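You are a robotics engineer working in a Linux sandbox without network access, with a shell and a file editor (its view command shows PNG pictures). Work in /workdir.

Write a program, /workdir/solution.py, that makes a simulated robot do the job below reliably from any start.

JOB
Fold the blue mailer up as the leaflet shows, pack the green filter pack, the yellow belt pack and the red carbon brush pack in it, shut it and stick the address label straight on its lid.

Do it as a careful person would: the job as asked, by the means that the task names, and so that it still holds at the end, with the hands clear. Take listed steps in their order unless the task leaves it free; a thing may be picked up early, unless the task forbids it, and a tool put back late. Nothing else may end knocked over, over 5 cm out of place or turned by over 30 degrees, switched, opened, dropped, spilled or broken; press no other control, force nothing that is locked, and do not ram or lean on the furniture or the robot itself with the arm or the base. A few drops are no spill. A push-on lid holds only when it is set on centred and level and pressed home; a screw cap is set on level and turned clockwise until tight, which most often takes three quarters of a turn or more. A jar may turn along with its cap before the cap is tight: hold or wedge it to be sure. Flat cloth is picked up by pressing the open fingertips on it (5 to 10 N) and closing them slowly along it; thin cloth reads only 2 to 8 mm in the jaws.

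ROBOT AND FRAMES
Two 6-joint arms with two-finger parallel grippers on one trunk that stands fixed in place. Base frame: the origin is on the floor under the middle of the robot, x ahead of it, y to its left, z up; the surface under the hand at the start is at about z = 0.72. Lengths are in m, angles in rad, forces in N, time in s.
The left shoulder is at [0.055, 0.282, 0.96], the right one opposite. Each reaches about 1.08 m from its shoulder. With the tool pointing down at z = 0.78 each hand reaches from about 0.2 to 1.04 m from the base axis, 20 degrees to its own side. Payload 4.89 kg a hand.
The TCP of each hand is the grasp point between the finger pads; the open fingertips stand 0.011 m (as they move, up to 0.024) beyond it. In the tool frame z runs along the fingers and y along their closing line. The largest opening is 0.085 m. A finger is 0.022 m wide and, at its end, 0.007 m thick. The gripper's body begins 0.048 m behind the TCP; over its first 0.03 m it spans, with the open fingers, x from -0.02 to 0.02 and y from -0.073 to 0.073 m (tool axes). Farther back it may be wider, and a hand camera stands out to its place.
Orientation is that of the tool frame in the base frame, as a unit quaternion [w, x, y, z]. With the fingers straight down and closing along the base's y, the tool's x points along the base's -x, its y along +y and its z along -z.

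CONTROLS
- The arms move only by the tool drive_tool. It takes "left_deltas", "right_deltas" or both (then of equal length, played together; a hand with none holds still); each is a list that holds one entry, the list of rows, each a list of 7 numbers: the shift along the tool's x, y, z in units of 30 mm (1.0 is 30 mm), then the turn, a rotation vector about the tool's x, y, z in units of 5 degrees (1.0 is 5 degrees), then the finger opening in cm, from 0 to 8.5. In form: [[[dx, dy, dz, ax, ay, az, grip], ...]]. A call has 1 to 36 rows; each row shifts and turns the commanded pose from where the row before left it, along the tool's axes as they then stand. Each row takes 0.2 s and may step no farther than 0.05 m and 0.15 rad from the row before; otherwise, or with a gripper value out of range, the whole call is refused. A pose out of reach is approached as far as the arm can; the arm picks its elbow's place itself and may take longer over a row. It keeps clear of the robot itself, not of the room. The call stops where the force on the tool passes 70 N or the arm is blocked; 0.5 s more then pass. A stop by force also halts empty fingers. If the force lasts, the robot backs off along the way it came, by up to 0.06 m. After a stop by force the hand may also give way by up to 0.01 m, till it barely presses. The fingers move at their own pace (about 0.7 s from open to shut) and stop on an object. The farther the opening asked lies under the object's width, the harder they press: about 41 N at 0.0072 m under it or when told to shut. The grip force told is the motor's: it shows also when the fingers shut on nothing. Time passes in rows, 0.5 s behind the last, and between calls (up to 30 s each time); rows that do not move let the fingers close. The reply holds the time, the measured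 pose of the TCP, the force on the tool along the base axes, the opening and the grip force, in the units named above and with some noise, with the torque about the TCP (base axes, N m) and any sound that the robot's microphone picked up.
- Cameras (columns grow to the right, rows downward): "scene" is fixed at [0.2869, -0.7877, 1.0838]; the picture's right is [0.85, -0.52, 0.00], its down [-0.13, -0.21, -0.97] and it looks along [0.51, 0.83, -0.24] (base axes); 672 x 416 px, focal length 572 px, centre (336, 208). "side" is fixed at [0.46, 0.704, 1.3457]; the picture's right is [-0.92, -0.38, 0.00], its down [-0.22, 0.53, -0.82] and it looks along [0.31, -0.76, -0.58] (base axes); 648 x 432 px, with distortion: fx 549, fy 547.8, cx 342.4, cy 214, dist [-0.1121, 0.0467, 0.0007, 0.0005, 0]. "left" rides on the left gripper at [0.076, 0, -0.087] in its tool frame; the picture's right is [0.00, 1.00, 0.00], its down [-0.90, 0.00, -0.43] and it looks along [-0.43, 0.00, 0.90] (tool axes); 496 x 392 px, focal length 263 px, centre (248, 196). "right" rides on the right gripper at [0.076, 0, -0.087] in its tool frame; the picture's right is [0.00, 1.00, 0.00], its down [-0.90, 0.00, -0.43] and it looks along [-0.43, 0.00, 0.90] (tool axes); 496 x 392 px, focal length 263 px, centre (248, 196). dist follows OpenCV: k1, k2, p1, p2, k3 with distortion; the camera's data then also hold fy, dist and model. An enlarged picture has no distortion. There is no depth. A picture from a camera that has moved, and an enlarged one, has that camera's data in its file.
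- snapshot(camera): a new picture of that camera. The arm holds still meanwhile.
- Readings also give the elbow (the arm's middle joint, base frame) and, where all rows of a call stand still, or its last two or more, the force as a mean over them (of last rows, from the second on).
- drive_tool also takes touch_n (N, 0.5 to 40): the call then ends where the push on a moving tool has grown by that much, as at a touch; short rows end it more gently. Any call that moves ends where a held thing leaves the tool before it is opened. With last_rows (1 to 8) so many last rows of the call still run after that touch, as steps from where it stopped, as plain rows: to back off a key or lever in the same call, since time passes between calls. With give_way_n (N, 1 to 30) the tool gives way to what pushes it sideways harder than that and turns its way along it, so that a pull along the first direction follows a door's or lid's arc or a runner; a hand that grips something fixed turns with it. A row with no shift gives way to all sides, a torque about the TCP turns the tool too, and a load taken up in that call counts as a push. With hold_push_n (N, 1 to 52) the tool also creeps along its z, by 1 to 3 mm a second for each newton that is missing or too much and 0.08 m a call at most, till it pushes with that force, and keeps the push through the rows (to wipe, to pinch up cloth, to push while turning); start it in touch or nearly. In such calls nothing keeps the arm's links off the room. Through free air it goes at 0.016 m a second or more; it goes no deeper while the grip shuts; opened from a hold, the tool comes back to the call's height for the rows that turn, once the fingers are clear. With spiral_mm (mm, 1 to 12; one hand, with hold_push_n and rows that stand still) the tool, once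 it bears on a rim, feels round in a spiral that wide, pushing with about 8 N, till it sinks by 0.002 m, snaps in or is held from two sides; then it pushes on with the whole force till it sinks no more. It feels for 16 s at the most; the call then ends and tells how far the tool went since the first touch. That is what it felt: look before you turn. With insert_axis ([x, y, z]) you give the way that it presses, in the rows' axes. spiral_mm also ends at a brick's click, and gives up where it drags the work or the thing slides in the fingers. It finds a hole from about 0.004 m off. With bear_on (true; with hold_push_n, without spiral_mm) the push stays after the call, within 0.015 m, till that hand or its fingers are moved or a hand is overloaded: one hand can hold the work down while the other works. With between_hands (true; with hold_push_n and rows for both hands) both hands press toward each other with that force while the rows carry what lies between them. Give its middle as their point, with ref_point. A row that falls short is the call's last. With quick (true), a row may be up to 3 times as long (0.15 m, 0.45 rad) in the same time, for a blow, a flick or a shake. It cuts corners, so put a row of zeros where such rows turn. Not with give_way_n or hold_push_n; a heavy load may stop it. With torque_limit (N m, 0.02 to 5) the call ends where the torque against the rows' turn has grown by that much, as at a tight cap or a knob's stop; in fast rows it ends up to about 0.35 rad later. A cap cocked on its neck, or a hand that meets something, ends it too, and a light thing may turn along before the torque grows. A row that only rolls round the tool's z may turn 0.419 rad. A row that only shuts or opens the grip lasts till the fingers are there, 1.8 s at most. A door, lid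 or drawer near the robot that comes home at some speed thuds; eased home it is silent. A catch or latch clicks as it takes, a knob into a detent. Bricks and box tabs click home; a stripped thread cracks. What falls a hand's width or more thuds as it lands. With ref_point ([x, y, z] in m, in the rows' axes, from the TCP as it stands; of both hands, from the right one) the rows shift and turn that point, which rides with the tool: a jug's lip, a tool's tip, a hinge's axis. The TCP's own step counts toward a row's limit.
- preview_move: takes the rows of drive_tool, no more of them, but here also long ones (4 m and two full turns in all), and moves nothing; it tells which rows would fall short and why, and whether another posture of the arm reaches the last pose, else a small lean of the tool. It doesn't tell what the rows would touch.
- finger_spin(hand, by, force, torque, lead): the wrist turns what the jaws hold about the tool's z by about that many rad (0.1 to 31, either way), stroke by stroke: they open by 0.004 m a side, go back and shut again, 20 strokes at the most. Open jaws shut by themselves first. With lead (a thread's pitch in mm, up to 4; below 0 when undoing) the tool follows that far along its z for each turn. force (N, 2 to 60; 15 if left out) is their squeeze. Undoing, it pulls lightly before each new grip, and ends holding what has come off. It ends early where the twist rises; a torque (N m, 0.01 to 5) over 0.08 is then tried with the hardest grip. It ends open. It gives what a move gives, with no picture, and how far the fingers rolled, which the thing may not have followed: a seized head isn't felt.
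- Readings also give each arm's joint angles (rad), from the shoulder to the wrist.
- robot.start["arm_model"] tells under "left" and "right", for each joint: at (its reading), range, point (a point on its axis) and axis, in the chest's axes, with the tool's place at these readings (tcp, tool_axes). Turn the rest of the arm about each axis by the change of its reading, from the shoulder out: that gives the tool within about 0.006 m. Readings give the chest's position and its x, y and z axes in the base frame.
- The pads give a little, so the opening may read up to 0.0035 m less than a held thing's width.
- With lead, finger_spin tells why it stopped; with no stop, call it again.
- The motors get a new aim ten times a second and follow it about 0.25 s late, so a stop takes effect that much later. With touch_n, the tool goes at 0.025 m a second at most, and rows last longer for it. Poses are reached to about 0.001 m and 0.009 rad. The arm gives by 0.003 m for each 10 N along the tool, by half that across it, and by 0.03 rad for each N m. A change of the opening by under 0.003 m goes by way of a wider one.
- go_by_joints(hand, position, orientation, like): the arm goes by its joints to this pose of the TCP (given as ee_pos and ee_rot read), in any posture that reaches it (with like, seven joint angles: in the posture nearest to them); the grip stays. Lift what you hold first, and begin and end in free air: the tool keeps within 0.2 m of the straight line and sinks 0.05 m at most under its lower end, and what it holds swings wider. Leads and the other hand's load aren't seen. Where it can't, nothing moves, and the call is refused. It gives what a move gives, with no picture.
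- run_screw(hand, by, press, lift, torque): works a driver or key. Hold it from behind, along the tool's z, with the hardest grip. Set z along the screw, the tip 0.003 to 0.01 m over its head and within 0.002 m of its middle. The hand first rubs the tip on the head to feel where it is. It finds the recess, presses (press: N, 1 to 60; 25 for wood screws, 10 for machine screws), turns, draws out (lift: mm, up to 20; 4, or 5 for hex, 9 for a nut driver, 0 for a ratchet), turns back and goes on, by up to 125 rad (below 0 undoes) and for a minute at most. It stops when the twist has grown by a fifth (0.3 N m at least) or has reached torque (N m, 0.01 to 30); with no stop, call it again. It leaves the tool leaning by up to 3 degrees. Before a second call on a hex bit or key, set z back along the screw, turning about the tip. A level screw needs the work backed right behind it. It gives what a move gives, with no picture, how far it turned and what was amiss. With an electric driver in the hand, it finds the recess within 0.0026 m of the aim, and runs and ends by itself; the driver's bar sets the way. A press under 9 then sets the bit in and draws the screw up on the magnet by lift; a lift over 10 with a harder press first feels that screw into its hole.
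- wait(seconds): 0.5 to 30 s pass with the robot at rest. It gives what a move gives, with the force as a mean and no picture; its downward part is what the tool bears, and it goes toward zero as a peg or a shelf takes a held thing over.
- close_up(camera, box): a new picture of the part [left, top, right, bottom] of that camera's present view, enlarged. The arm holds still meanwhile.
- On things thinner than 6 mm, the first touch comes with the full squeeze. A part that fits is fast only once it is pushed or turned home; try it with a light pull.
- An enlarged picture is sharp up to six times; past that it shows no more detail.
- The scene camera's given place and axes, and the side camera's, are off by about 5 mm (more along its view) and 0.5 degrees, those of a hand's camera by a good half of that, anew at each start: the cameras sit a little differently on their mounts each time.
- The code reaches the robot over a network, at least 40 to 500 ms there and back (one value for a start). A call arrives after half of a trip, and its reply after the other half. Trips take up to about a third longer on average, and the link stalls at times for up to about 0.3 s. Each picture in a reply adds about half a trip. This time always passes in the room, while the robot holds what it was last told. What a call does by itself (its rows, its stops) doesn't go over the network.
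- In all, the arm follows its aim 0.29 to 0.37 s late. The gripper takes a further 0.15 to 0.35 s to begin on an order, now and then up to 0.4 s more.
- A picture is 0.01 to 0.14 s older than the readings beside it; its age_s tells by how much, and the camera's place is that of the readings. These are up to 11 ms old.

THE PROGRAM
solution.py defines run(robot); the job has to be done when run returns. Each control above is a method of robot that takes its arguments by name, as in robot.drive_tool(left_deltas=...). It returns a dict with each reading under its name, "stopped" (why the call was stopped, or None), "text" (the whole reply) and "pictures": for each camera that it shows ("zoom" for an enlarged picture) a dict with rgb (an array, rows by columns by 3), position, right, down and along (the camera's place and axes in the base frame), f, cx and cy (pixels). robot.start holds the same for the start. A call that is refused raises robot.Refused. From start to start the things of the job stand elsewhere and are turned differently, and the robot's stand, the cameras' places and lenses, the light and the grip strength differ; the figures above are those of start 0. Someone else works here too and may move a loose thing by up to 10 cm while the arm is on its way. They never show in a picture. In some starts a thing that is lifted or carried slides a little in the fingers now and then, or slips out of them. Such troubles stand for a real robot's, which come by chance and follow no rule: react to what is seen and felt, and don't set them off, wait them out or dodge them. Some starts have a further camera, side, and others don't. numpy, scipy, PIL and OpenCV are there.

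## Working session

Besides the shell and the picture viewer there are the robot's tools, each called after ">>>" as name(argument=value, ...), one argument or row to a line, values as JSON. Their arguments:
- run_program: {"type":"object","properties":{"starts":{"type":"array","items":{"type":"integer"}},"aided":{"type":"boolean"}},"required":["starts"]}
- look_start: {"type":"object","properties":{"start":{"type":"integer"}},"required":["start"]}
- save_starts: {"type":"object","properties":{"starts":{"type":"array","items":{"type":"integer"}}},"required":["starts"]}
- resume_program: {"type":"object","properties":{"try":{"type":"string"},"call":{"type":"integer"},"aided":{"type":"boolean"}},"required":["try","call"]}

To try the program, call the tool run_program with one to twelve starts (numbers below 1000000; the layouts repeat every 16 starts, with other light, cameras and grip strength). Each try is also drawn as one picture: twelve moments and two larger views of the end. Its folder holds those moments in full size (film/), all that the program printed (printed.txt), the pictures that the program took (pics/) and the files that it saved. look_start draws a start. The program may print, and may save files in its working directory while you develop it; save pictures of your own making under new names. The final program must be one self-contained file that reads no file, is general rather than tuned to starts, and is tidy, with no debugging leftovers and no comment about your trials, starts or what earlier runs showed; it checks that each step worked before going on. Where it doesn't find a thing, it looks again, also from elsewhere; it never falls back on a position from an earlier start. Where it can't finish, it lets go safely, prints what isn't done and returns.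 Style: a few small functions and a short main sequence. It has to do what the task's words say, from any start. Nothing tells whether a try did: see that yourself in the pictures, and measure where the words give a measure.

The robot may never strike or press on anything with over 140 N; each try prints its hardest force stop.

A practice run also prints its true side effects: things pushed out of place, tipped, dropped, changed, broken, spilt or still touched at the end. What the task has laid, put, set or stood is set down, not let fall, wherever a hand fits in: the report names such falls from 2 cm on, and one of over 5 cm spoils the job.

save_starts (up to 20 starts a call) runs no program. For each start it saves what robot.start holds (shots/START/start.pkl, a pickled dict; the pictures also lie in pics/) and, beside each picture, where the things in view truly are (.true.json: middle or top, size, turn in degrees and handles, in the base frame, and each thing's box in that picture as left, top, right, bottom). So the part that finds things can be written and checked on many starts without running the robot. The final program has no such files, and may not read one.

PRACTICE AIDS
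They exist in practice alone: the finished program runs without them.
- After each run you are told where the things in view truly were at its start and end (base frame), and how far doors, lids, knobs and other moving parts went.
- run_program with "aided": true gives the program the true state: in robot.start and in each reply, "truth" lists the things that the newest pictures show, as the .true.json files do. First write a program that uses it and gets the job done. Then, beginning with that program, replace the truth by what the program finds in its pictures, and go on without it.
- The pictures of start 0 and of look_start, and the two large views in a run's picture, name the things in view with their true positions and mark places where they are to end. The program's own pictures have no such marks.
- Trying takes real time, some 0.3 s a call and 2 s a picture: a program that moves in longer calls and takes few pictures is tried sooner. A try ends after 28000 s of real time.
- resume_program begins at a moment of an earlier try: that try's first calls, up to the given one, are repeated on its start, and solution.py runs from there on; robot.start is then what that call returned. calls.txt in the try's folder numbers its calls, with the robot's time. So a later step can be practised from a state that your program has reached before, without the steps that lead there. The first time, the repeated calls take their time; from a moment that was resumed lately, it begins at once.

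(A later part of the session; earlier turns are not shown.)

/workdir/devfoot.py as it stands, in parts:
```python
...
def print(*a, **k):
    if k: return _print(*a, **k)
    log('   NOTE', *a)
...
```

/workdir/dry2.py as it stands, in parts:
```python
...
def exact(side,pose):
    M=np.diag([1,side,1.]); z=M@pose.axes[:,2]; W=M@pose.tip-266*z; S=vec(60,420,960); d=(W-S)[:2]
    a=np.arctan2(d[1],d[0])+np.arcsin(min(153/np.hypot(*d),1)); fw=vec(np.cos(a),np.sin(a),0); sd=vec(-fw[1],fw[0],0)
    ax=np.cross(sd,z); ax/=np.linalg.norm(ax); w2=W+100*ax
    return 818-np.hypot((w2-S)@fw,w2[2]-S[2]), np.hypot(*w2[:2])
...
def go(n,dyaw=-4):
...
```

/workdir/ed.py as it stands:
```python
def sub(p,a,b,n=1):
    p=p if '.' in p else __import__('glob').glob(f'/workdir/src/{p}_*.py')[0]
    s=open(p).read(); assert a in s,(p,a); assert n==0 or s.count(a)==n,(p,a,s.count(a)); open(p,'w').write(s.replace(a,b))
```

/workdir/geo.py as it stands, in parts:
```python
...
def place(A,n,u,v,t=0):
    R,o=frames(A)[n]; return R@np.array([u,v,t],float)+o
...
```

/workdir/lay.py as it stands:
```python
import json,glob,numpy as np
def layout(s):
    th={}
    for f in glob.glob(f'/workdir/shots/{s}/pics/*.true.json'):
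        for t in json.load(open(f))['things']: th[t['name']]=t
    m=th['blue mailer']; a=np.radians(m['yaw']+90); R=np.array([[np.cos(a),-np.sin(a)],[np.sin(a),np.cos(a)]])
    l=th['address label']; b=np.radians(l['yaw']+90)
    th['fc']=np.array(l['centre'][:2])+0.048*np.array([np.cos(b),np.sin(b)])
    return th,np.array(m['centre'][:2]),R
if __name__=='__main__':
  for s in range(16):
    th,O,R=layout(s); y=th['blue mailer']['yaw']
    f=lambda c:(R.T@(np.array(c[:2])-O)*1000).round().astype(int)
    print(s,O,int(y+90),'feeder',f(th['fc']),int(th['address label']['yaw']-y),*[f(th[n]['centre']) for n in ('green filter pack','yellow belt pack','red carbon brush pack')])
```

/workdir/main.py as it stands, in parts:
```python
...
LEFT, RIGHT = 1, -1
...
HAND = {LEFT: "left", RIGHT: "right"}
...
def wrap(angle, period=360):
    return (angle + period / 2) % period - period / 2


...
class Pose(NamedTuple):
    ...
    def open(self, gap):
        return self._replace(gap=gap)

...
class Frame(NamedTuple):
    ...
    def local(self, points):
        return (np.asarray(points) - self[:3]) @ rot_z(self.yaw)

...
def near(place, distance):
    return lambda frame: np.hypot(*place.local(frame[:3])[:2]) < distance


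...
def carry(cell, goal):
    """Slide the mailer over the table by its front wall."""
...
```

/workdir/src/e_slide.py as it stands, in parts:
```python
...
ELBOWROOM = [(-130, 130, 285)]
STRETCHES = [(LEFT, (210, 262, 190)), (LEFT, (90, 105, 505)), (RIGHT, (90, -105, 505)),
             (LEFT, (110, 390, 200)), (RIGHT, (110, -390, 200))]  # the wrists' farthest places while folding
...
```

```bash
cd /workdir && cat dry2.py; cat build.sh; cat sm.sh; cat devfoot.py; cat extra.py
```

```text
"""offline: exact reach margin / trunk distance / arm distance per step (analytic)"""
import sys, pickle, numpy as np
exec(open('/workdir/main.py').read())
import lay
np.set_printoptions(precision=0, suppress=True, linewidth=200)
def truth(s):
    th,O,R=lay.layout(s); F=lambda n,dz,dy=0:Frame(*(np.array(th[n]['centre'][:2])*1000),dz,wrap(th[n]['yaw']+dy))
    return F('blue mailer',720,90),F('address label',795,90),{n.split()[0]:F(n,720) for n in ('green filter pack','red carbon brush pack','yellow belt pack')}
def exact(side,pose):
    M=np.diag([1,side,1.]); z=M@pose.axes[:,2]; W=M@pose.tip-266*z; S=vec(60,420,960); d=(W-S)[:2]
    a=np.arctan2(d[1],d[0])+np.arcsin(min(153/np.hypot(*d),1)); fw=vec(np.cos(a),np.sin(a),0); sd=vec(-fw[1],fw[0],0)
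    ax=np.cross(sd,z); ax/=np.linalg.norm(ax); w2=W+100*ax
    return 818-np.hypot((w2-S)@fw,w2[2]-S[2]), np.hypot(*w2[:2])
class Dry(Cell):
    def __init__(s,n):
        super().__init__(type('R',(),dict(start=pickle.load(open(f'/workdir/shots/{n}/start.pkl','rb'))))); s.rec={}; s.step=0
    def hand(s,side,gap=None): return s.aim[side] if hasattr(s,'aim') else super().hand(side,gap)
    def gap(s,side): return 9 if sys._getframe(1).f_code.co_name=='pinch_side' else 20
    def views(s,*a,**k): return [type('V',(),dict(mask=lambda s,c:[0],project=lambda s,p:0))()]*len(a)
    def move_both(s,paths,frame=None,rest=0,**o):
        f=sys._getframe(1)
        while f.f_code.co_name in ('move','look_from'): f=f.f_back
        if f.f_code.co_name=='stroke_side': s.clicks=1
        for side,path in paths.items():
            for p in stepped(s.aim[side],[(frame or s.box).world_pose(p) for p in path]):
                m,b=exact(side,p); k=f'{s.step}{HAND[side][0]}:{f.f_code.co_name}'; r=s.rec.get(k,(999,999)); s.rec[k]=(min(r[0],m),min(r[1],b)); s.aim[side]=p
        return True
def go(n,dyaw=-4):
    global calibrate,measure,find_pack,find_label,refine,check_pinch,label_on_lid,sample,holds
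    c=Dry(n); c.box,c.label,c.packs=truth(n); label=c.label; c.table=Frame(*pickle.load(open('/workdir/tables.pkl','rb'))[n])
    def measure(cell,e=()): look_round(cell,0,cell.box); look_round(cell,1,cell.box); cell.angles.update(e); cell.box=cell.box._replace(z=720)
    calibrate=lambda *a:0; find_pack=lambda v,col,z,a:c.packs[col]; find_label=lambda *a:None if sys._getframe(1).f_lineno>peel_label.__code__.co_firstlineno+12 else label
    refine=lambda *a:(0,1); check_pinch=lambda *a:0; sample=lambda *a:np.ones(1); label_on_lid=lambda c:c.box.shifted(0,-18,66); holds=lambda *a:True
    g=choose_workplace(c); feeder=c.label.world([(u,v,0) for u in span(-35,107,15) for v in span(-60,60,15)]); P=np.vstack([p.world(flat_face(*PACKS[k][:2])) for k,p in c.packs.items()])
    o=f'{n} goal {np.array(g)[[0,1,3]]} turn {g.yaw-c.table.yaw:.0f} clear {np.array([clearance(g,ELBOWROOM,feeder),clearance(g,BLANK,P)])}'
    for w in (0,1,2): look_round(c,w,c.box._replace(yaw=c.table.yaw))
    for i,(name,step,e) in list(enumerate(JOB))[1:]:
        c.step=i
        if i==9:
            turn_tray(c)
            for col in sorted(PACKS,key=lambda k:c.packs[k].x): pick_pack(c,col); place_pack(c,col,0,8)
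            c.box=g
        else:
            try: step(c)
            except Trouble as t: o+=f' T{i}'
        if i==1: c.box=c.box.shifted(5,0)
        if i==3: c.box=c.box.shifted(4,-4,0,dyaw)
        e is None or measure(c,e)
        if i in (6,8): c.angles['back']=75 if i==6 else 91
    return o+' REACH '+' '.join(f'{k}{v[0]:.0f}' for k,v in c.rec.items() if v[0]<35)+' BODY '+' '.join(f'{k}{v[1]:.0f}' for k,v in c.rec.items() if v[1]<265)
if __name__=='__main__':
    for n in [int(a) for a in sys.argv[1:]] or range(16): print(go(n))
# build.sh [LAST [RESUME]] : dev solution.py; main.py is the tidy program. /workdir/extra.py is appended when there
cd /workdir; cat src/*.py > main.py; (cat main.py devfoot.py; echo "LAST=${1:-None}; RESUME=${2:-None}"; cat extra.py 2>/dev/null) > solution.py; python3 -m py_compile solution.py
# sm.sh run [from-step]: short summary of a batch; ALL=1 also shows plain measure lines
for R in /workdir/runs/$1_*; do echo == $(basename $R); sed -n "/STEP ${2:-0} /,\$p" $R/log.txt | grep -E "STEP|measure |FAILED|Trouble|Error|heard|stopped|NOTE|leant|reach" | grep -vE "(place_pack|press_lid).*as much as|^#[^;]*[0-9] stopped in row [0-9]+ \(\w+ hand\): the held thing left the tool;[^;]*$|heard: click, click$|gave up" | sed -E 's/^STEP ([0-9]+) .*/S\1/; s/   measure / /; s/ z 7[12][0-9.]+//; s/ +/ /g; s/hand out of reach, approached as far as the arm can/OOR/' | awk -v all=$ALL '/^S[0-9]/{s=$0; next} /^ 0\.[789][0-9] moved \[ ?-?[0-6]\.[0-9]? +-?[0-6]\.[0-9]? ?\]/&&!all&&!bad{next} /^#/{if($3==last)next; last=$3} /NOTE/{bad=1} /^ 0\./{bad=0} {print s, $0}' | cut -c1-${W:-190}; grep STEP $R/log.txt | tail -1; done

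# ======== development harness (not part of the final program)
import pickle, glob, time, sys, traceback
np.set_printoptions(precision=1, suppress=True, linewidth=200)
LOG = open('log.txt', 'w'); T0 = time.time()
def log(*a): print(*a, file=LOG); LOG.flush()
TRIES = 3
Cell.force = lambda self, side: np.array(self.reading[HAND[side] + '_ft_force'], float)
_print = print
def print(*a, **k):
    if k: return _print(*a, **k)
    log('   NOTE', *a)
def short(n): return ''.join(w[0] for w in n.split()).upper()+('g' if 'wing' in n else '')
class Spy:
    def __init__(s, robot):
        s.r = robot; s.start = robot.start; s.Refused = robot.Refused; s.n = 0; s.T = {}; s.cell = None; s.t = 0; s.shots = 0; s.truth(robot.start)
    def truth(s, st):
        for t in st.get('truth') or []: s.T[t['name']] = t; t['n'] = s.n
    def __getattr__(s, name):
        def call(**k):
            out = getattr(s.r, name)(**k); s.n += 1; s.truth(out); c = s.cell
            fr = [f for f in traceback.extract_stack()[:-1] if f.name not in ('move', 'move_both', 'look_from', 'views', '<listcomp>', '<lambda>', '<dictcomp>')]
            tag = f'{fr[-2].name}>{fr[-1].name}:{fr[-1].lineno}'
            if name == 'snapshot':
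                pickle.dump(dict(picture=out['pictures'][k['camera']], reading={a: b for a, b in c.reading.items() if a not in ('pictures', 'truth', 'arm_model')}, truth=out.get('truth'), state=state(c), tag=tag, camera=k['camera']), open(f'snap_{s.n:03d}.pkl', 'wb'))
            if 't' in out:
                old = c.reading; c.reading = out; s.t = out['t']
                extra = [l[:110] for l in out['text'].split('\n') if not l.startswith(('t:', 'left_', 'right_', 'chest', 'left joints', 'right joints', 'stops so far'))]
                f = c.box or Frame(0, 0, 720, 0)
                log(f"#{s.n} t={out['t']:.0f} {tag}", *[f"{HAND[h][0].upper()}{f.local(c.hand(h).tip)} F{rot_z(-f.yaw)@c.force(h)} g{c.gap(h):.1f}" for h in SIDES if HAND[h]+'_deltas' in k or np.linalg.norm(c.force(h)) > 6], *extra)
                c.reading = old
            return out
        return call
    def report(s, what=''):
        c = s.cell; m = s.T.get('blue mailer'); o = f'   == {what} #{s.n} real {time.time()-T0:.0f} box {np.array(c.box) if c.box else None} ' + ' '.join(f'{short(k)}={v:.0f}' for k, v in c.angles.items())
        if m and c.box:
            o += f"\n      TRUE off {c.box.local(np.array(m['centre'])*1000)-(0,0,1.5)} yaw {wrap(m['yaw']+90-c.box.yaw):.1f} tilt {m['tilt']} " + ' '.join(sorted(f"{short(n[12:])}={t['now']:.0f}" for n, t in s.T.items() if 'now' in t and s.n-t['n'] < 2 and abs(t['now']) > 2.5))
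        log(o)
def state(c): return pickle.loads(pickle.dumps({k: plain(v) for k, v in c.__dict__.items() if k not in ('robot', 'reading', 'move')}))
def plain(v):
    if isinstance(v, (Frame, Pose)): return (type(v).__name__, tuple(v))
    if isinstance(v, dict): return {k: plain(x) for k, x in v.items()}
    return v
def unplain(v):
    if isinstance(v, tuple) and len(v) == 2 and isinstance(v[0], str) and v[0] in ('Frame', 'Pose'): return globals()[v[0]](*v[1])
    if isinstance(v, dict): return {k: unplain(x) for k, x in v.items()}
    return v
def run(robot):
    global SPY
    SPY = spy = Spy(robot); marks = {}; first = 0
    if RESUME:
        marks = pickle.load(open(f'/workdir/runs/{RESUME[0]}/marks.pkl', 'rb')); first = RESUME[1]
        cell = Cell.__new__(Cell); spy.n, st, cell.reading = marks[first]; cell.__dict__.update(unplain(st)); cell.robot = spy
    else: cell = Cell(spy)
    spy.cell = cell
    for i, (name, step, expected) in list(enumerate(JOB))[first:LAST]:
        marks[i] = (spy.n, state(cell), {a: b for a, b in cell.reading.items() if a not in ('pictures', 'truth', 'arm_model')}); pickle.dump(marks, open('marks.pkl', 'wb'))
        log(f'STEP {i} {name} (call {spy.n})')
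        try:
            if not any(attempt(cell, step, expected) for _ in range(TRIES)): raise Trouble('gave up')
        except Exception:
            log('FAILED', traceback.format_exc()[-900:]); spy.report('failed'); spy.snapshot(camera='left'); spy.snapshot(camera='right'); spy.report('failed'); _print('failed at', i, name); return
        log(f'   real {time.time()-T0:.0f}')
    marks[LAST or len(JOB)] = (spy.n, state(cell), {a: b for a, b in cell.reading.items() if a not in ('pictures', 'truth', 'arm_model')}); pickle.dump(marks, open('marks.pkl', 'wb'))
    extra(cell, spy)
def extra(cell, spy): pass
_inside=packs_inside
def packs_inside(cell):
    r=_inside(cell); o='   packs '+' '.join(f'{k[0]}{np.array(v)[[0,1,3]]}' for k,v in r.items())
    if SPY.T:
        b=true_box(SPY); o+=' TRUE '+' '.join(f"{n[0]}{b.local(np.array(t['centre'])*1000)[:2]}" for n,t in SPY.T.items() if 'pack' in n and SPY.n-t['n']<1)+f' box {cell.box.local(b[:3])[:2]}'
    log(o); return r
def true_angles(spy):
    T={n[12:].replace(' wall top',' top').replace(' wall','').replace('lid wing','wing').replace(' flap',''): t for n,t in spy.T.items() if 'now' in t and spy.n-t['n']<2}
    A={k:t['now'] for k,t in T.items()}; b=true_box(spy)
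    def el(k,sg):
        a=rot_z(-b.yaw)@T[k]['axis']*(1 if 'left' in k else -1)*sg; return np.degrees(np.arctan2(a[2],a[0]*sg))
    for k in T:
        for w,sg in (('front',-1),('back',1)):
            if w+' ear' in k and w not in A: A[w]=el(k,sg)
    for k in T:
        if 'wing' in k and 'lid' not in A and 'back' in A: A['lid']=wrap(el(k,1)-A['back'])
    return A
def true_box(spy):
    m=spy.T['blue mailer']; ys=[]
    for n,t in spy.T.items():
        if 'outer wall' in n and spy.n-t['n']<2: sg=1 if 'left' in n else -1; ys.append(np.degrees(np.arctan2(sg*t['axis'][1],sg*t['axis'][0])))
    return Frame(m['centre'][0]*1000,m['centre'][1]*1000,720,np.mean(ys+[wrap(m['yaw']+90)]))
_measure=measure; _fit=fit_mailer; MATCH=[]
def fit_mailer(*a,**k): r=_fit(*a,**k); MATCH.append(round(float(r[2]),2)); return r
def measure(cell,expected=()):
    before=cell.box; MATCH.clear(); spy=SPY
    try: _measure(cell,expected)
    except Trouble: log('   measure FAILED',MATCH); raise
    m=max(MATCH[-3:])
    if len(MATCH)>3: log('   NOTE matches',MATCH)
    o=f'   measure {m:.2f} moved {before.local(cell.box[:3])[:2]} {cell.box.yaw-before.yaw:.1f} z {cell.box.z:.1f} '
    if spy.T:
        b=true_box(spy); A=true_angles(spy); e=cell.box.local(b[:3]); o+=f'ERR {e[:2]} {b.yaw-cell.box.yaw:.1f} '+' '.join(f"{short(k)}={v:.0f}/{A.get(k,-99):.0f}" for k,v in cell.angles.items() if k in expected or k in ('front','back') or abs(v-A.get(k,v))>8)
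        o+=' | '+' '.join(f'{short(k)}={v:.0f}' for k,v in A.items() if k not in cell.angles and abs(v)>3)
        if OVERRIDE:
            if np.hypot(*e[:2])>3 or abs(b.yaw-cell.box.yaw)>1.5: cell.box=b._replace(z=cell.box.z); o+=' OVERRIDE'
            cell.angles.update({k:v for k,v in A.items() if k in cell.angles or abs(v)>3})
    else: o+=' '.join(f"{short(k)}={v:.0f}" for k,v in cell.angles.items() if k in expected or k in ('front','back'))
    log(o); return m
OVERRIDE=False
def midstep(robot,run_,step,gaps):
    global SPY
    SPY=spy=Spy(robot); marks=pickle.load(open(f'/workdir/runs/{run_}/marks.pkl','rb'))
    cell=Cell.__new__(Cell); _,st,_=marks[step]; cell.__dict__.update(unplain(st)); cell.robot=spy; cell.reading=robot.start; spy.cell=cell
    cell.aim={s:cell.hand(s,g) for s,g in zip(SIDES,gaps)}; return cell
def peek(cell,tag='',p=(0,-90,45),half=80,cams=('scene',),keys=None):
    import json
    for cam in cams:
        if cam in HAND.values(): SPY.snapshot(camera=cam); continue
        c=CAMS[cam]; P=cell.box.world(p)/1000-c['position']; z=P@c['along']; u=c['cx']+c['f']*(P@c['right'])/z; v=c['cy']+c['f']*(P@c['down'])/z; k=c['f']*half/1000/z
        SPY.close_up(camera=cam,box=[int(max(0,u-k*1.3)),int(max(0,v-k)),int(min(c['W'],u+k*1.3)),int(min(c['H'],v+k))])
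    A=true_angles(SPY); b=true_box(SPY)
    log(f'     PEEK {tag} box {cell.box.local(b[:3])[:2]} {b.yaw-cell.box.yaw:.1f}',*[f'{short(k)}={v:.0f}' for k,v in sorted(A.items()) if abs(v)>3 and (not keys or any(x in k for x in keys))])
def cams_of(run_):
    import json; from PIL import Image
    global CAMS; CAMS={}
    for n in ('scene','side'):
        for f in glob.glob(f'/workdir/runs/{run_}/pics/000_{n}.json'):
            c=json.load(open(f)); c={k:np.array(v) if isinstance(v,list) else v for k,v in c.items()}; c['W'],c['H']=Image.open(f[:-4]+'png').size; CAMS[n]=c
```

```bash
cd /workdir && cat src/b_vision.py
```

```text
# ---------------------------------------------------------------- vision

WHITES = {"white": (0.2, 0.65), "bright white": (0.28, 0.85), "brightest white": (0.2, 1.0), "dull white": (0.28, 0.45)}
COLOURS = {  # hue, how far off it may be, least and most saturation, least value as a share of the picture's highlights
    "blue": (218, 22, 0.3, 1, 0.1), "green": (135, 45, 0.22, 1, 0.12), "red": (0, 15, 0.4, 1, 0.15),
    "yellow": (49, 12, 0.6, 1, 0.18), **{name: (0, 180, 0, *limits) for name, limits in WHITES.items()}}
MOUNT_SPREAD = vec(3, 3, 3, 0.3, 0.3, 0.3)
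COARSE = 6


def contours(mask):
    return cv2.findContours(mask, cv2.RETR_EXTERNAL, cv2.CHAIN_APPROX_SIMPLE)[0]


def closed(mask):
    return cv2.morphologyEx(mask.astype(np.uint8), cv2.MORPH_CLOSE, cv2.getStructuringElement(cv2.MORPH_ELLIPSE, (9, 9)))


def with_glare(mask, glare):
    """Convex patches of the mask, each joined by the glare that borders on it."""
    joined = closed(mask | (glare & (cv2.distanceTransform(1 - mask, cv2.DIST_L2, 3) < 120)))
    count, labels = cv2.connectedComponents(joined)
    coloured = np.bincount(labels[mask > 0], minlength=count) > 100 + 0.1 * np.bincount(labels.ravel())
    filled = np.zeros_like(mask)
    for contour in contours(coloured[labels].astype(np.uint8)):
        cv2.fillConvexPoly(filled, cv2.convexHull(contour), 1)
    return filled


class View:
    """A hand camera's picture at twice its size, with what the grippers hide marked off."""

    def __init__(self, picture, side, mount, hands):
        self.side, self.mount = side, mount
        self.place = 1000 * np.array(picture["position"], float)
        self.axes = np.array([picture[key] for key in ("right", "down", "along")], float)
        self.focal, self.centre = 2 * picture["f"], 2 * vec(picture["cx"], picture["cy"]) - 0.5
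        smooth = cv2.GaussianBlur(picture["rgb"].astype(np.float32) / 255, (0, 0), 0.6)
        self.rgb = cv2.resize(smooth, None, fx=2, fy=2)
        self.hsv = cv2.cvtColor(self.rgb, cv2.COLOR_RGB2HSV)
        self.seen = np.ones(self.rgb.shape[:2], np.uint8)
        for owner, pose in hands.items():
            for part in gripper_parts(pose.gap)[:4 if owner == side else None]:
                corners = self.project(pose.tip + part @ pose.axes.T).clip(-9999, 9999).astype(np.int32)
                cv2.fillConvexPoly(self.seen, cv2.convexHull(corners), 0)
        self.seen = cv2.erode(self.seen, np.ones((13, 13), np.uint8), borderValue=0)
        self.maps = {}

    def camera(self, mount=None):
        """Place and axes, put right for the way the camera sits on its mount."""
        mount = self.mount if mount is None else mount
        return self.place + mount[:3] @ self.axes, Rotation.from_rotvec(np.radians(mount[3:])).as_matrix() @ self.axes

    def project(self, points, mount=None):
        place, axes = self.camera(mount)
        local = (points - place) @ axes.T
        return self.centre + self.focal * local[:, :2] / np.maximum(local[:, 2:], 10)

    def on_level(self, pixels, z):
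        place, axes = self.camera()
        rays = np.c_[(pixels - self.centre) / self.focal, np.ones(len(pixels))] @ axes
        return place + rays * (z - place[2]) / np.minimum(rays[:, 2:], -0.05)

    def mask(self, colour):
        """Where the colour is, the distance to its border, and a coarse vote for or against it."""
        if colour not in self.maps:
            hue, slack, pale, strong, dark = COLOURS[colour]
            h, s, v = cv2.split(self.hsv)
            mask = closed((abs(wrap(h - hue)) <= slack) & (s >= pale) & (s <= strong) & (v >= dark * np.percentile(v[::8, ::8], 93)))
            if colour in PACKS:
                mask = with_glare(mask, (v > 0.85) & ((s < 0.15) | (abs(wrap(h - hue - 5)) <= 0.7 * slack)))
            elif colour in WHITES:
                cv2.drawContours(mask, contours(mask), -1, 1, -1)
            border = cv2.distanceTransform(1 - mask, cv2.DIST_L2, 5) - cv2.distanceTransform(mask, cv2.DIST_L2, 5)
            vote = cv2.blur((2.0 * mask - 1) * self.seen, (COARSE, COARSE))[::COARSE, ::COARSE]
            self.maps[colour] = mask, cv2.GaussianBlur(border.clip(-999, 999), (0, 0), 1), vote
        return self.maps[colour]

    def patches(self, colour, z):
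        """Middle, area and direction of each patch of the colour, taken to lie at the height z."""
        for contour in contours(self.mask(colour)[0] * self.seen):
            if cv2.contourArea(contour) > 150:
                outline = self.on_level(contour[:, 0], z)[:, :2].astype(np.float32)
                middle, _, angle = cv2.minAreaRect(outline)
                yield middle, cv2.contourArea(outline), angle

    def draw(self, faces, shrink=1):
        """Silhouette of the faces, their corners in the picture, and which of them look this way."""
        corners = np.split(self.project(np.vstack(faces)), np.cumsum([len(face) for face in faces])[:-1])
        facing = [cv2.contourArea(polygon.astype(np.float32), oriented=True) < 0 for polygon in corners]
        canvas = np.zeros_like(self.seen[::shrink, ::shrink])
        for polygon, shown in zip(corners, facing):
            if shown:
                cv2.fillPoly(canvas, [(polygon * 16 / shrink).astype(np.int32)], 1, shift=4)
        return canvas, corners, facing

    def outline(self, faces):
        """Weights that turn the faces' corners into points along the seen part of the silhouette."""
        canvas, corners, facing = self.draw(faces)
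        first, weights = 0, []
        for polygon, shown in zip(corners, facing):
            for i in range(len(polygon) * shown):
                edge = polygon[i] - polygon[i - 1]
                length = np.hypot(*edge)
                share = (np.arange(4, min(length, 2000) - 3, 8) / max(length, 1))[:, None]
                points = polygon[i - 1] + share * edge
                beyond = sum(sample(canvas, points + vec(-edge[1], edge[0]) / max(length, 1) * out) for out in (3, 7, 11))
                share = share[(beyond == 0) & (sample(self.seen, points) > 0)]
                rows = np.zeros((len(share), sum(map(len, faces))))
                rows[:, [first + i, first + (i - 1) % len(polygon)]] = np.hstack([share, 1 - share])
                weights.append(rows)
            first += len(polygon)
        return np.vstack(weights + [np.zeros((0, first))])


def sample(image, pixels, order=0, beyond="constant"):
    return map_coordinates(image, pixels.T[::-1], order=order, mode=beyond)


def placed(faces):
    """A shape whose four parameters are the frame that these faces stand in."""
    return lambda x: [Frame(*x).world(face) for face in faces]


def cover(views, colour, faces):
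    """Coarse pixels of the silhouette that have the colour, less those that do not."""
    return sum((view.draw(faces, COARSE)[0] * view.mask(colour)[2]).sum() for view in views)


def climb(views, colour, shape, x, steps):
    """Step the parameters, ever more finely, while that covers the colour better."""
    x = np.array(x, float)
    best = cover(views, colour, shape(x))
    for scale in (4, 2, 1):
        moves = [sign * scale * row for row in np.diag(steps) if row.any() for sign in (1, -1)]
        for _ in range(15):
            score, k = max((cover(views, colour, shape(x + move)), k) for k, move in enumerate(moves))
            if score <= best:
                break
            best, x = score, x + moves[k]
    return best, x


def refine(views, colour, shape, x, spread, calibrate=False):
    """Fit the shape's silhouette to the colour's border; also gives the share of it that matches.

    The spread tells how far each parameter may be off. With calibrate the mounts are fitted too.
    """
    n, mounts = len(x), {view.side: view.mount for view in views} if calibrate else {}
    guess = np.concatenate([x, [0], *mounts.values()])
    spread = np.concatenate([spread, [2], *[MOUNT_SPREAD] * len(mounts)])
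    x = guess.astype(float)

    def misses(x):
        corners, trial = np.vstack(shape(x[:n])), dict(zip(mounts, x[n + 1:].reshape(-1, 6)))
        return np.concatenate([sample(view.mask(colour)[1], view.project(rim @ corners, trial.get(view.side)), 1, "nearest")
                               for view, rim in zip(views, rims)]) - x[n]

    for tolerance in (10, 5, 2.5, 1.5):
        rims = [view.outline(shape(x[:n])) for view in views]
        for _ in range(3):
            miss = misses(x)
            slopes = np.stack([(misses(x + 0.05 * row) - miss) / 0.05 for row in np.diag(spread)], 1)
            weighted = slopes.T / (1 + (miss / tolerance) ** 2) ** 2 / 9
            x -= spread * np.linalg.solve(weighted @ slopes + np.eye(len(x)), weighted @ miss + (x - guess) / spread)
    for mount, fitted in zip(mounts.values(), x[n + 1:].reshape(-1, 6)):
        mount[:] = fitted
    return x[:n], np.count_nonzero(abs(misses(x)) < 3) / max(len(miss), 12)


def find(views, colour, faces, z, areas, turns, allowed=lambda frame: True):
    """Frames, the best first, in which the faces explain a patch of the colour."""
    shape, top, found = placed(faces), z + np.vstack(faces)[:, 2].max(), []
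    for view in views:
        for middle, area, angle in view.patches(colour, top):
            if areas[0] < area < areas[1] and allowed(Frame(*middle, z, angle)):
                step = np.sqrt(areas[1]) / 60
                fits = [climb(views, colour, shape, (*middle, z, angle + turn), (step, step, 0, 2)) for turn in turns]
                found.append(max(fits, key=lambda fit: fit[0]))
    for _, x in sorted(found, key=lambda fit: -fit[0]):
        x, match = refine(views, colour, shape, x, (10, 10, 0.5, 10))
        if match > 0.55 and allowed(Frame(*x)):
            yield Frame(*x[:3], wrap(x[3]))


def find_blank(views):
    return next(find(views, "blue", mailer_faces({}), TABLE_HEIGHT, (15000, 150000), range(0, 360, 45)), None)


def find_pack(views, colour, z, allowed):
    length, width, height = PACKS[colour]
    areas = (0.3 * length * width, 2.5 * length * width)
    return next(find(views, colour, block_faces(length, width, height), z, areas, (0, 90), allowed), None)


def shades(views, frame, us, vs):
    """How bright the seen part of a rectangle is, point by point."""
    points = frame.world([(u, v, 0) for u in span(*us, 6) for v in span(*vs, 6)])
    return np.concatenate([sample(view.hsv[..., 2], pixels)[sample(view.seen, pixels) > 0]
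                           for view in views for pixels in [view.project(points)]])


def white_sheets(views, z, allowed):
    """Frames of white sheets of the label's size; a pale background takes a higher threshold."""
    area = LABEL[0] * LABEL[1]
    for white in WHITES:
        yield from find(views, white, [flat_face(*LABEL)], z, (0.4 * area, 1.6 * area), (0, 90), allowed)


def find_label(views, z, allowed):
    """The label's frame on its feeder, u from the free edge toward the dark feeder."""
    for sheet in white_sheets(views, z, allowed):
        label = sheet._replace(yaw=wrap(sheet.yaw, 180))
        paper, beyond = shades(views, label, (-30, 30), (-40, 40)), shades(views, label, (44, 90), (-45, 45))
        if len(paper) > 60 and np.count_nonzero(beyond < 0.5 * np.percentile(paper, 70)) > 0.7 * len(beyond) + 8:
            return label
    return None


def find_table_edge(views, box):
    """A frame on the table's edge before the blank, u pointing onto the table."""
    warmth = [np.maximum(view.rgb[..., 0] - view.rgb[..., 2], 0) for view in views]
    depths = span(-280, -40, 2)
    grid = np.array([(u, v, 0) for u in depths for v in span(-400, 400, 10)])

    def drop(turn):
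        total = 0
        for view, warm in zip(views, warmth):
            pixels = view.project(box.shifted(0, 0, 0, turn).world(grid))
            wood, seen = (sample(image, pixels).reshape(len(depths), -1) for image in (warm, view.seen))
            total = total + ((wood[2:] - wood[:-2]) * seen[2:] * seen[:-2]).sum(1)
        return total.max(), depths[total.argmax() + 1], turn

    strength, depth, turn = max(map(drop, span(-48, 48, 0.5)))
    if strength < 3:
        raise Trouble("the table's edge was not found")
    return box.shifted(0, 0, 0, turn).shifted(depth, 0)
```

```bash
cd /workdir && ./build.sh && python3 dry2.py 2>&1 | cut -c1-260; sed -i 's/(LEFT, (210, 262, 190))/(LEFT, (185, 262, 190))/' src/e_slide.py; ./build.sh; echo; python3 dry2.py 4 8 12 13 15 2>&1 | cut -c1-260
```

```text
0 goal [647.  -1.  -5.] turn -5 clear [10. 11.] REACH  BODY 
1 goal [696. -33.   4.] turn 5 clear [28. 29.] REACH  BODY 
2 goal [692.  68.   0.] turn 0 clear [19.  8.] REACH  BODY 
3 goal [650.  36.  -0.] turn 0 clear [93. 43.] REACH 9l:travel24 9l:pick_pack24 BODY 
4 goal [641. -35.   5.] turn 5 clear [85. 31.] REACH  BODY 
5 goal [645. -43.   0.] turn 0 clear [10. 16.] REACH  BODY 
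6 goal [646.  -4.   0.] turn 0 clear [21. 24.] REACH  BODY 
7 goal [599. 120.  -0.] turn 0 clear [10. 15.] REACH  BODY 
8 goal [742.  55.   0.] turn 0 clear [89. 48.] REACH 4l:fold_back19 7r:push_lid34 9l:travel28 12r:fold_tuck34 13r:tuck_lid_in17 BODY 
9 goal [700. -63.   0.] turn 0 clear [31. 31.] REACH  BODY 
10 goal [694. -10.   0.] turn 0 clear [126.  25.] REACH 9l:travel34 9l:pick_pack34 BODY 
11 goal [ 609. -117.   40.] turn -5 clear [19. 22.] REACH 11r:fold_wing-5 BODY 
12 goal [ 556. -208.   40.] turn -5 clear [47. 30.] REACH  BODY 5l:fold_ears257 8l:roll_side259 9l:travel263 10l:fold_wing227 10l:look_round228
13 goal [689. -72.   4.] turn 5 clear [16. 66.] REACH  BODY 
14 goal [641. 148.  -5.] turn -5 clear [11. 14.] REACH  BODY 
15 goal [700. -46.   5.] turn 5 clear [12.  9.] REACH  BODY 

4 goal [641. -55.   0.] turn 0 clear [111.  31.] REACH  BODY 
8 goal [742.   5.   0.] turn 0 clear [89. 98.] REACH 4l:fold_back17 BODY 
12 goal [ 556. -208.   40.] turn -5 clear [47. 30.] REACH  BODY 5l:fold_ears257 8l:roll_side259 9l:travel263 10l:fold_wing227 10l:look_round228
13 goal [689. -52.  -1.] turn 0 clear [40. 51.] REACH  BODY 
15 goal [700. -86.  -5.] turn -5 clear [15. 25.] REACH 3l:raise_lid25 4l:fold_back11 8l:push_lid25 BODY 
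```

```bash
cd /workdir && cat > t_tight.py <<'EOF'
import sys
src=open('dry2.py').read().replace("if __name__=='__main__':","if False:")
src=src.replace("m,b=exact(side,p);","m,b=exact(side,p); (m<40 and print(s.step,HAND[side],f.f_code.co_name,f.f_lineno,s.box.local(p.tip),s.box.local(p.tip-266*p.axes[:,2]),round(m)));")
exec(src)
print(go(int(sys.argv[1])))
EOF
python3 t_tight.py 8 | cut -c1-200; ALL=1 ./sm.sh 084 | sed -n '/start120/,/==.*start121/p' | cut -c1-220
```

```text
3 left raise_lid 814 [242.  66.  34.] [185. 291. 164.] 38
3 left raise_lid 814 [242.  55.  34.] [185. 280. 164.] 35
3 left raise_lid 818 [242.  55.  34.] [185. 280. 164.] 35
3 left raise_lid 818 [236.  55.  53.] [186. 281. 183.] 39
4 left fold_back 828 [230. 140.  66.] [186. 364. 202.] 28
4 left fold_back 828 [230. 100.  66.] [186. 324. 202.] 25
4 left fold_back 828 [230.  60.  66.] [186. 284. 202.] 20
4 left fold_back 828 [219.  60.  85.] [184. 280. 231.] 25
4 left fold_back 828 [205.  60. 104.] [186. 275. 259.] 23
4 left fold_back 828 [189.  60. 120.] [186. 269. 284.] 21
4 left fold_back 828 [171.  60. 134.] [185. 263. 305.] 19
4 left fold_back 828 [151.  60. 146.] [181. 262. 316.] 18
4 left fold_back 828 [130.  60. 156.] [177. 261. 325.] 18
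4 left fold_back 828 [130.  60. 156.] [177. 261. 325.] 18
4 left fold_back 828 [113.  60. 164.] [159. 261. 332.] 34
4 left fold_back 830 [113.  60. 164.] [159. 261. 332.] 34
4 left fold_back 830 [130.  60. 156.] [177. 261. 325.] 18
4 left fold_back 830 [130.  95. 166.] [177. 296. 335.] 18
4 left fold_back 830 [130. 130. 176.] [177. 331. 345.] 17
8 left push_lid 869 [140.  60. 245.] [ 94. 105. 503.] 37
9 left travel 1026 [195. 295.  99.] [164. 260. 361.] 35
9 left pick_pack 1071 [195. 295.  72.] [164. 260. 333.] 39
9 left pick_pack 1078 [195. 295.  97.] [164. 260. 359.] 36
9 left travel 1026 [195. 295.  98.] [164. 260. 360.] 35
8 goal [742.   5.   0.] turn 0 clear [89. 98.] REACH 4l:fold_back17 BODY 
== 084_start120
S1  0.93 moved [5.8 8.5] -1.3 
S2  0.85 moved [ 2.8 -0.9] 0.9 F=90 LFE=-26 RFE=-25
S3  0.83 moved [-5.3 -6.9] -5.7 F=90 B=0
S3  NOTE Trouble: the back crease stands at 0 degrees
S3  0.84 moved [0.2 0.2] -0.0 F=90 B=-0
S3  0.82 moved [3.2 3. ] 0.3 F=90 B=-0
S3  NOTE Trouble: the back crease stands at -0 degrees
S3  0.81 moved [0.1 0. ] -0.0 F=90 B=-0
S3  0.79 moved [ 2.8 -4.8] -3.1 F=89 B=42
S4 #120 t=256 attempt>fold_back:823 L[224.2 146. 70.7] F[-0.4 -0.3 -0.5] g0.1 R[ 1.9 -215.3 3.2] F[-4. -1.6 23.3] g67.7 left OOR: row 9 (row 9: joint 3 at its end (1 is at the should
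S4  NOTE Trouble: a move was stopped again and again
S4 #132 t=270 attempt>let_go:1381 L[169.7 67.7 157.8] F[ 1.3 0.9 -0.3] g30.1 R[ 2. -215.2 3.2] F[-3.3 -2.2 23. ] g67.7 left OOR: row 7 (row 7: joint 3 at its end (1 is at the should
S4  0.78 moved [-0.3 0.3] -0.0 F=89 B=41 LBE=-2 RBE=-6
S4 #153 t=306 attempt>fold_back:823 L[225.4 147.5 68.2] F[0.5 1.3 0.4] g0.1 R[ 2.9 -215.3 2.9] F[-5.1 -3.1 27. ] g67.7 left OOR: row 9 (row 9: joint 3 at its end (1 is at the should
S4  NOTE Trouble: a move was stopped again and again
S4 #165 t=320 attempt>let_go:1381 L[153.8 69.2 167.6] F[-0.8 0.7 -0.3] g30.2 R[ 3. -215.2 2.9] F[-4.6 -2.8 26.6] g67.7 left OOR: row 7 (row 7: joint 3 at its end (1 is at the should
S4  0.78 moved [-0.1 0. ] 0.1 F=89 B=41 LBE=-4 RBE=-5
S4 #186 t=356 attempt>fold_back:823 L[226.6 146.9 65.3] F[-0.4 -0.4 0.2] g0.1 R[ 0. -214.3 2.9] F[-5.2 -2.1 23.8] g67.6 left OOR: row 9 (row 9: joint 3 at its end (1 is at the should
S4  NOTE Trouble: a move was stopped again and again
S4 #198 t=370 attempt>let_go:1381 L[165.1 67.2 155.9] F[ 0.7 1. -0.6] g30.0 R[ 0.2 -214.2 2.9] F[-5. -2.3 24.6] g67.6 left OOR: row 7 (row 7: joint 3 at its end (1 is at the should
S4  0.78 moved [0.5 0.3] 0.0 F=89 B=41 LBE=-3 RBE=-5
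S4 FAILED Traceback (most recent call last):
STEP 4 fold the back wall (call 118)
== 084_start121
```

```bash
cd /workdir && python3 - <<'EOF'
from ed import sub
sub('z','''    """Carry the open mailer back if it has been pushed out of place."""
    if cell.angles.get("front", 0) < 75 or cell.angles.get("lid", 0) > 45:
        return
    if not near(cell.workplace, 40)(cell.box) or abs(wrap(cell.box.yaw - cell.workplace.yaw)) > 15:
        carry(cell, cell.workplace)''','''    """Carry the mailer back if it has been pushed out of place and its front wall is free to grip."""
    if cell.angles.get("front", 0) < 75 or cell.angles.get("left wing", 0) > 45:
        return
    if not near(cell.workplace, 25)(cell.box) or abs(wrap(cell.box.yaw - cell.workplace.yaw)) > 7:
        carry(cell, cell.workplace)''')
sub('e','(LEFT, (185, 262, 190))','(LEFT, (200, 262, 190))')
EOF
./build.sh; python3 dry2.py 1 4 8 9 13 15 2>&1 | cut -c1-200
```

```text
1 goal [696. -33.   4.] turn 5 clear [28. 29.] REACH  BODY 
4 goal [641. -55.   0.] turn 0 clear [111.  31.] REACH  BODY 
8 goal [742.  35.   0.] turn 0 clear [89. 68.] REACH 4l:fold_back18 13r:tuck_lid_in27 BODY 
9 goal [700. -63.   0.] turn 0 clear [31. 31.] REACH  BODY 
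13 goal [689. -52.  -1.] turn 0 clear [40. 51.] REACH  BODY 
15 goal [700. -86.  -5.] turn -5 clear [15. 25.] REACH 3l:raise_lid25 4l:fold_back11 8l:push_lid25 BODY 
```

```bash
cd /workdir && sed -i 's/(LEFT, (200, 262, 190))/(LEFT, (210, 262, 190))/' src/e_slide.py && ./build.sh && python3 t_tight.py 8 | grep -E "right|goal" | cut -c1-200
```

```text
7 right push_lid 869 [140. -60. 245.] [  94. -105.  503.] 34
12 right fold_tuck 1226 [ 53. -50. 257.] [ 49. -50. 523.] 34
13 right tuck_lid_in 1260 [ 38.  15. 221.] [ 38.  15. 487.] 21
13 right tuck_lid_in 1260 [ 38.  15. 189.] [ 38.  15. 455.] 31
13 right tuck_lid_in 1260 [ 38.  15. 156.] [ 38.  15. 422.] 39
13 right tuck_lid_in 1260 [ 29.  15. 157.] [ 39.  15. 423.] 37
13 right tuck_lid_in 1260 [ 20.  15. 157.] [ 40.  15. 422.] 35
13 right tuck_lid_in 1260 [ 11.  15. 157.] [ 41.  15. 421.] 34
13 right tuck_lid_in 1260 [  2.  15. 155.] [ 42.  15. 418.] 32
13 right tuck_lid_in 1260 [ -7.  15. 153.] [ 42.  15. 414.] 32
13 right tuck_lid_in 1260 [-15.  15. 150.] [ 40.  15. 410.] 34
13 right tuck_lid_in 1260 [-24.  15. 146.] [ 39.  15. 405.] 35
13 right tuck_lid_in 1260 [-31.  15. 141.] [ 37.  15. 398.] 37
13 right tuck_lid_in 1260 [-17.  15. 131.] [ 63.  15. 385.] 17
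13 right tuck_lid_in 1261 [-17.  15. 131.] [ 63.  15. 385.] 17
13 right tuck_lid_in 1261 [-18.  15. 128.] [ 45.  15. 387.] 34
8 goal [742.  55.   0.] turn 0 clear [89. 48.] REACH 4l:fold_back19 7r:push_lid34 9l:travel28 12r:fold_tuck34 13r:tuck_lid_in17 BODY 
```

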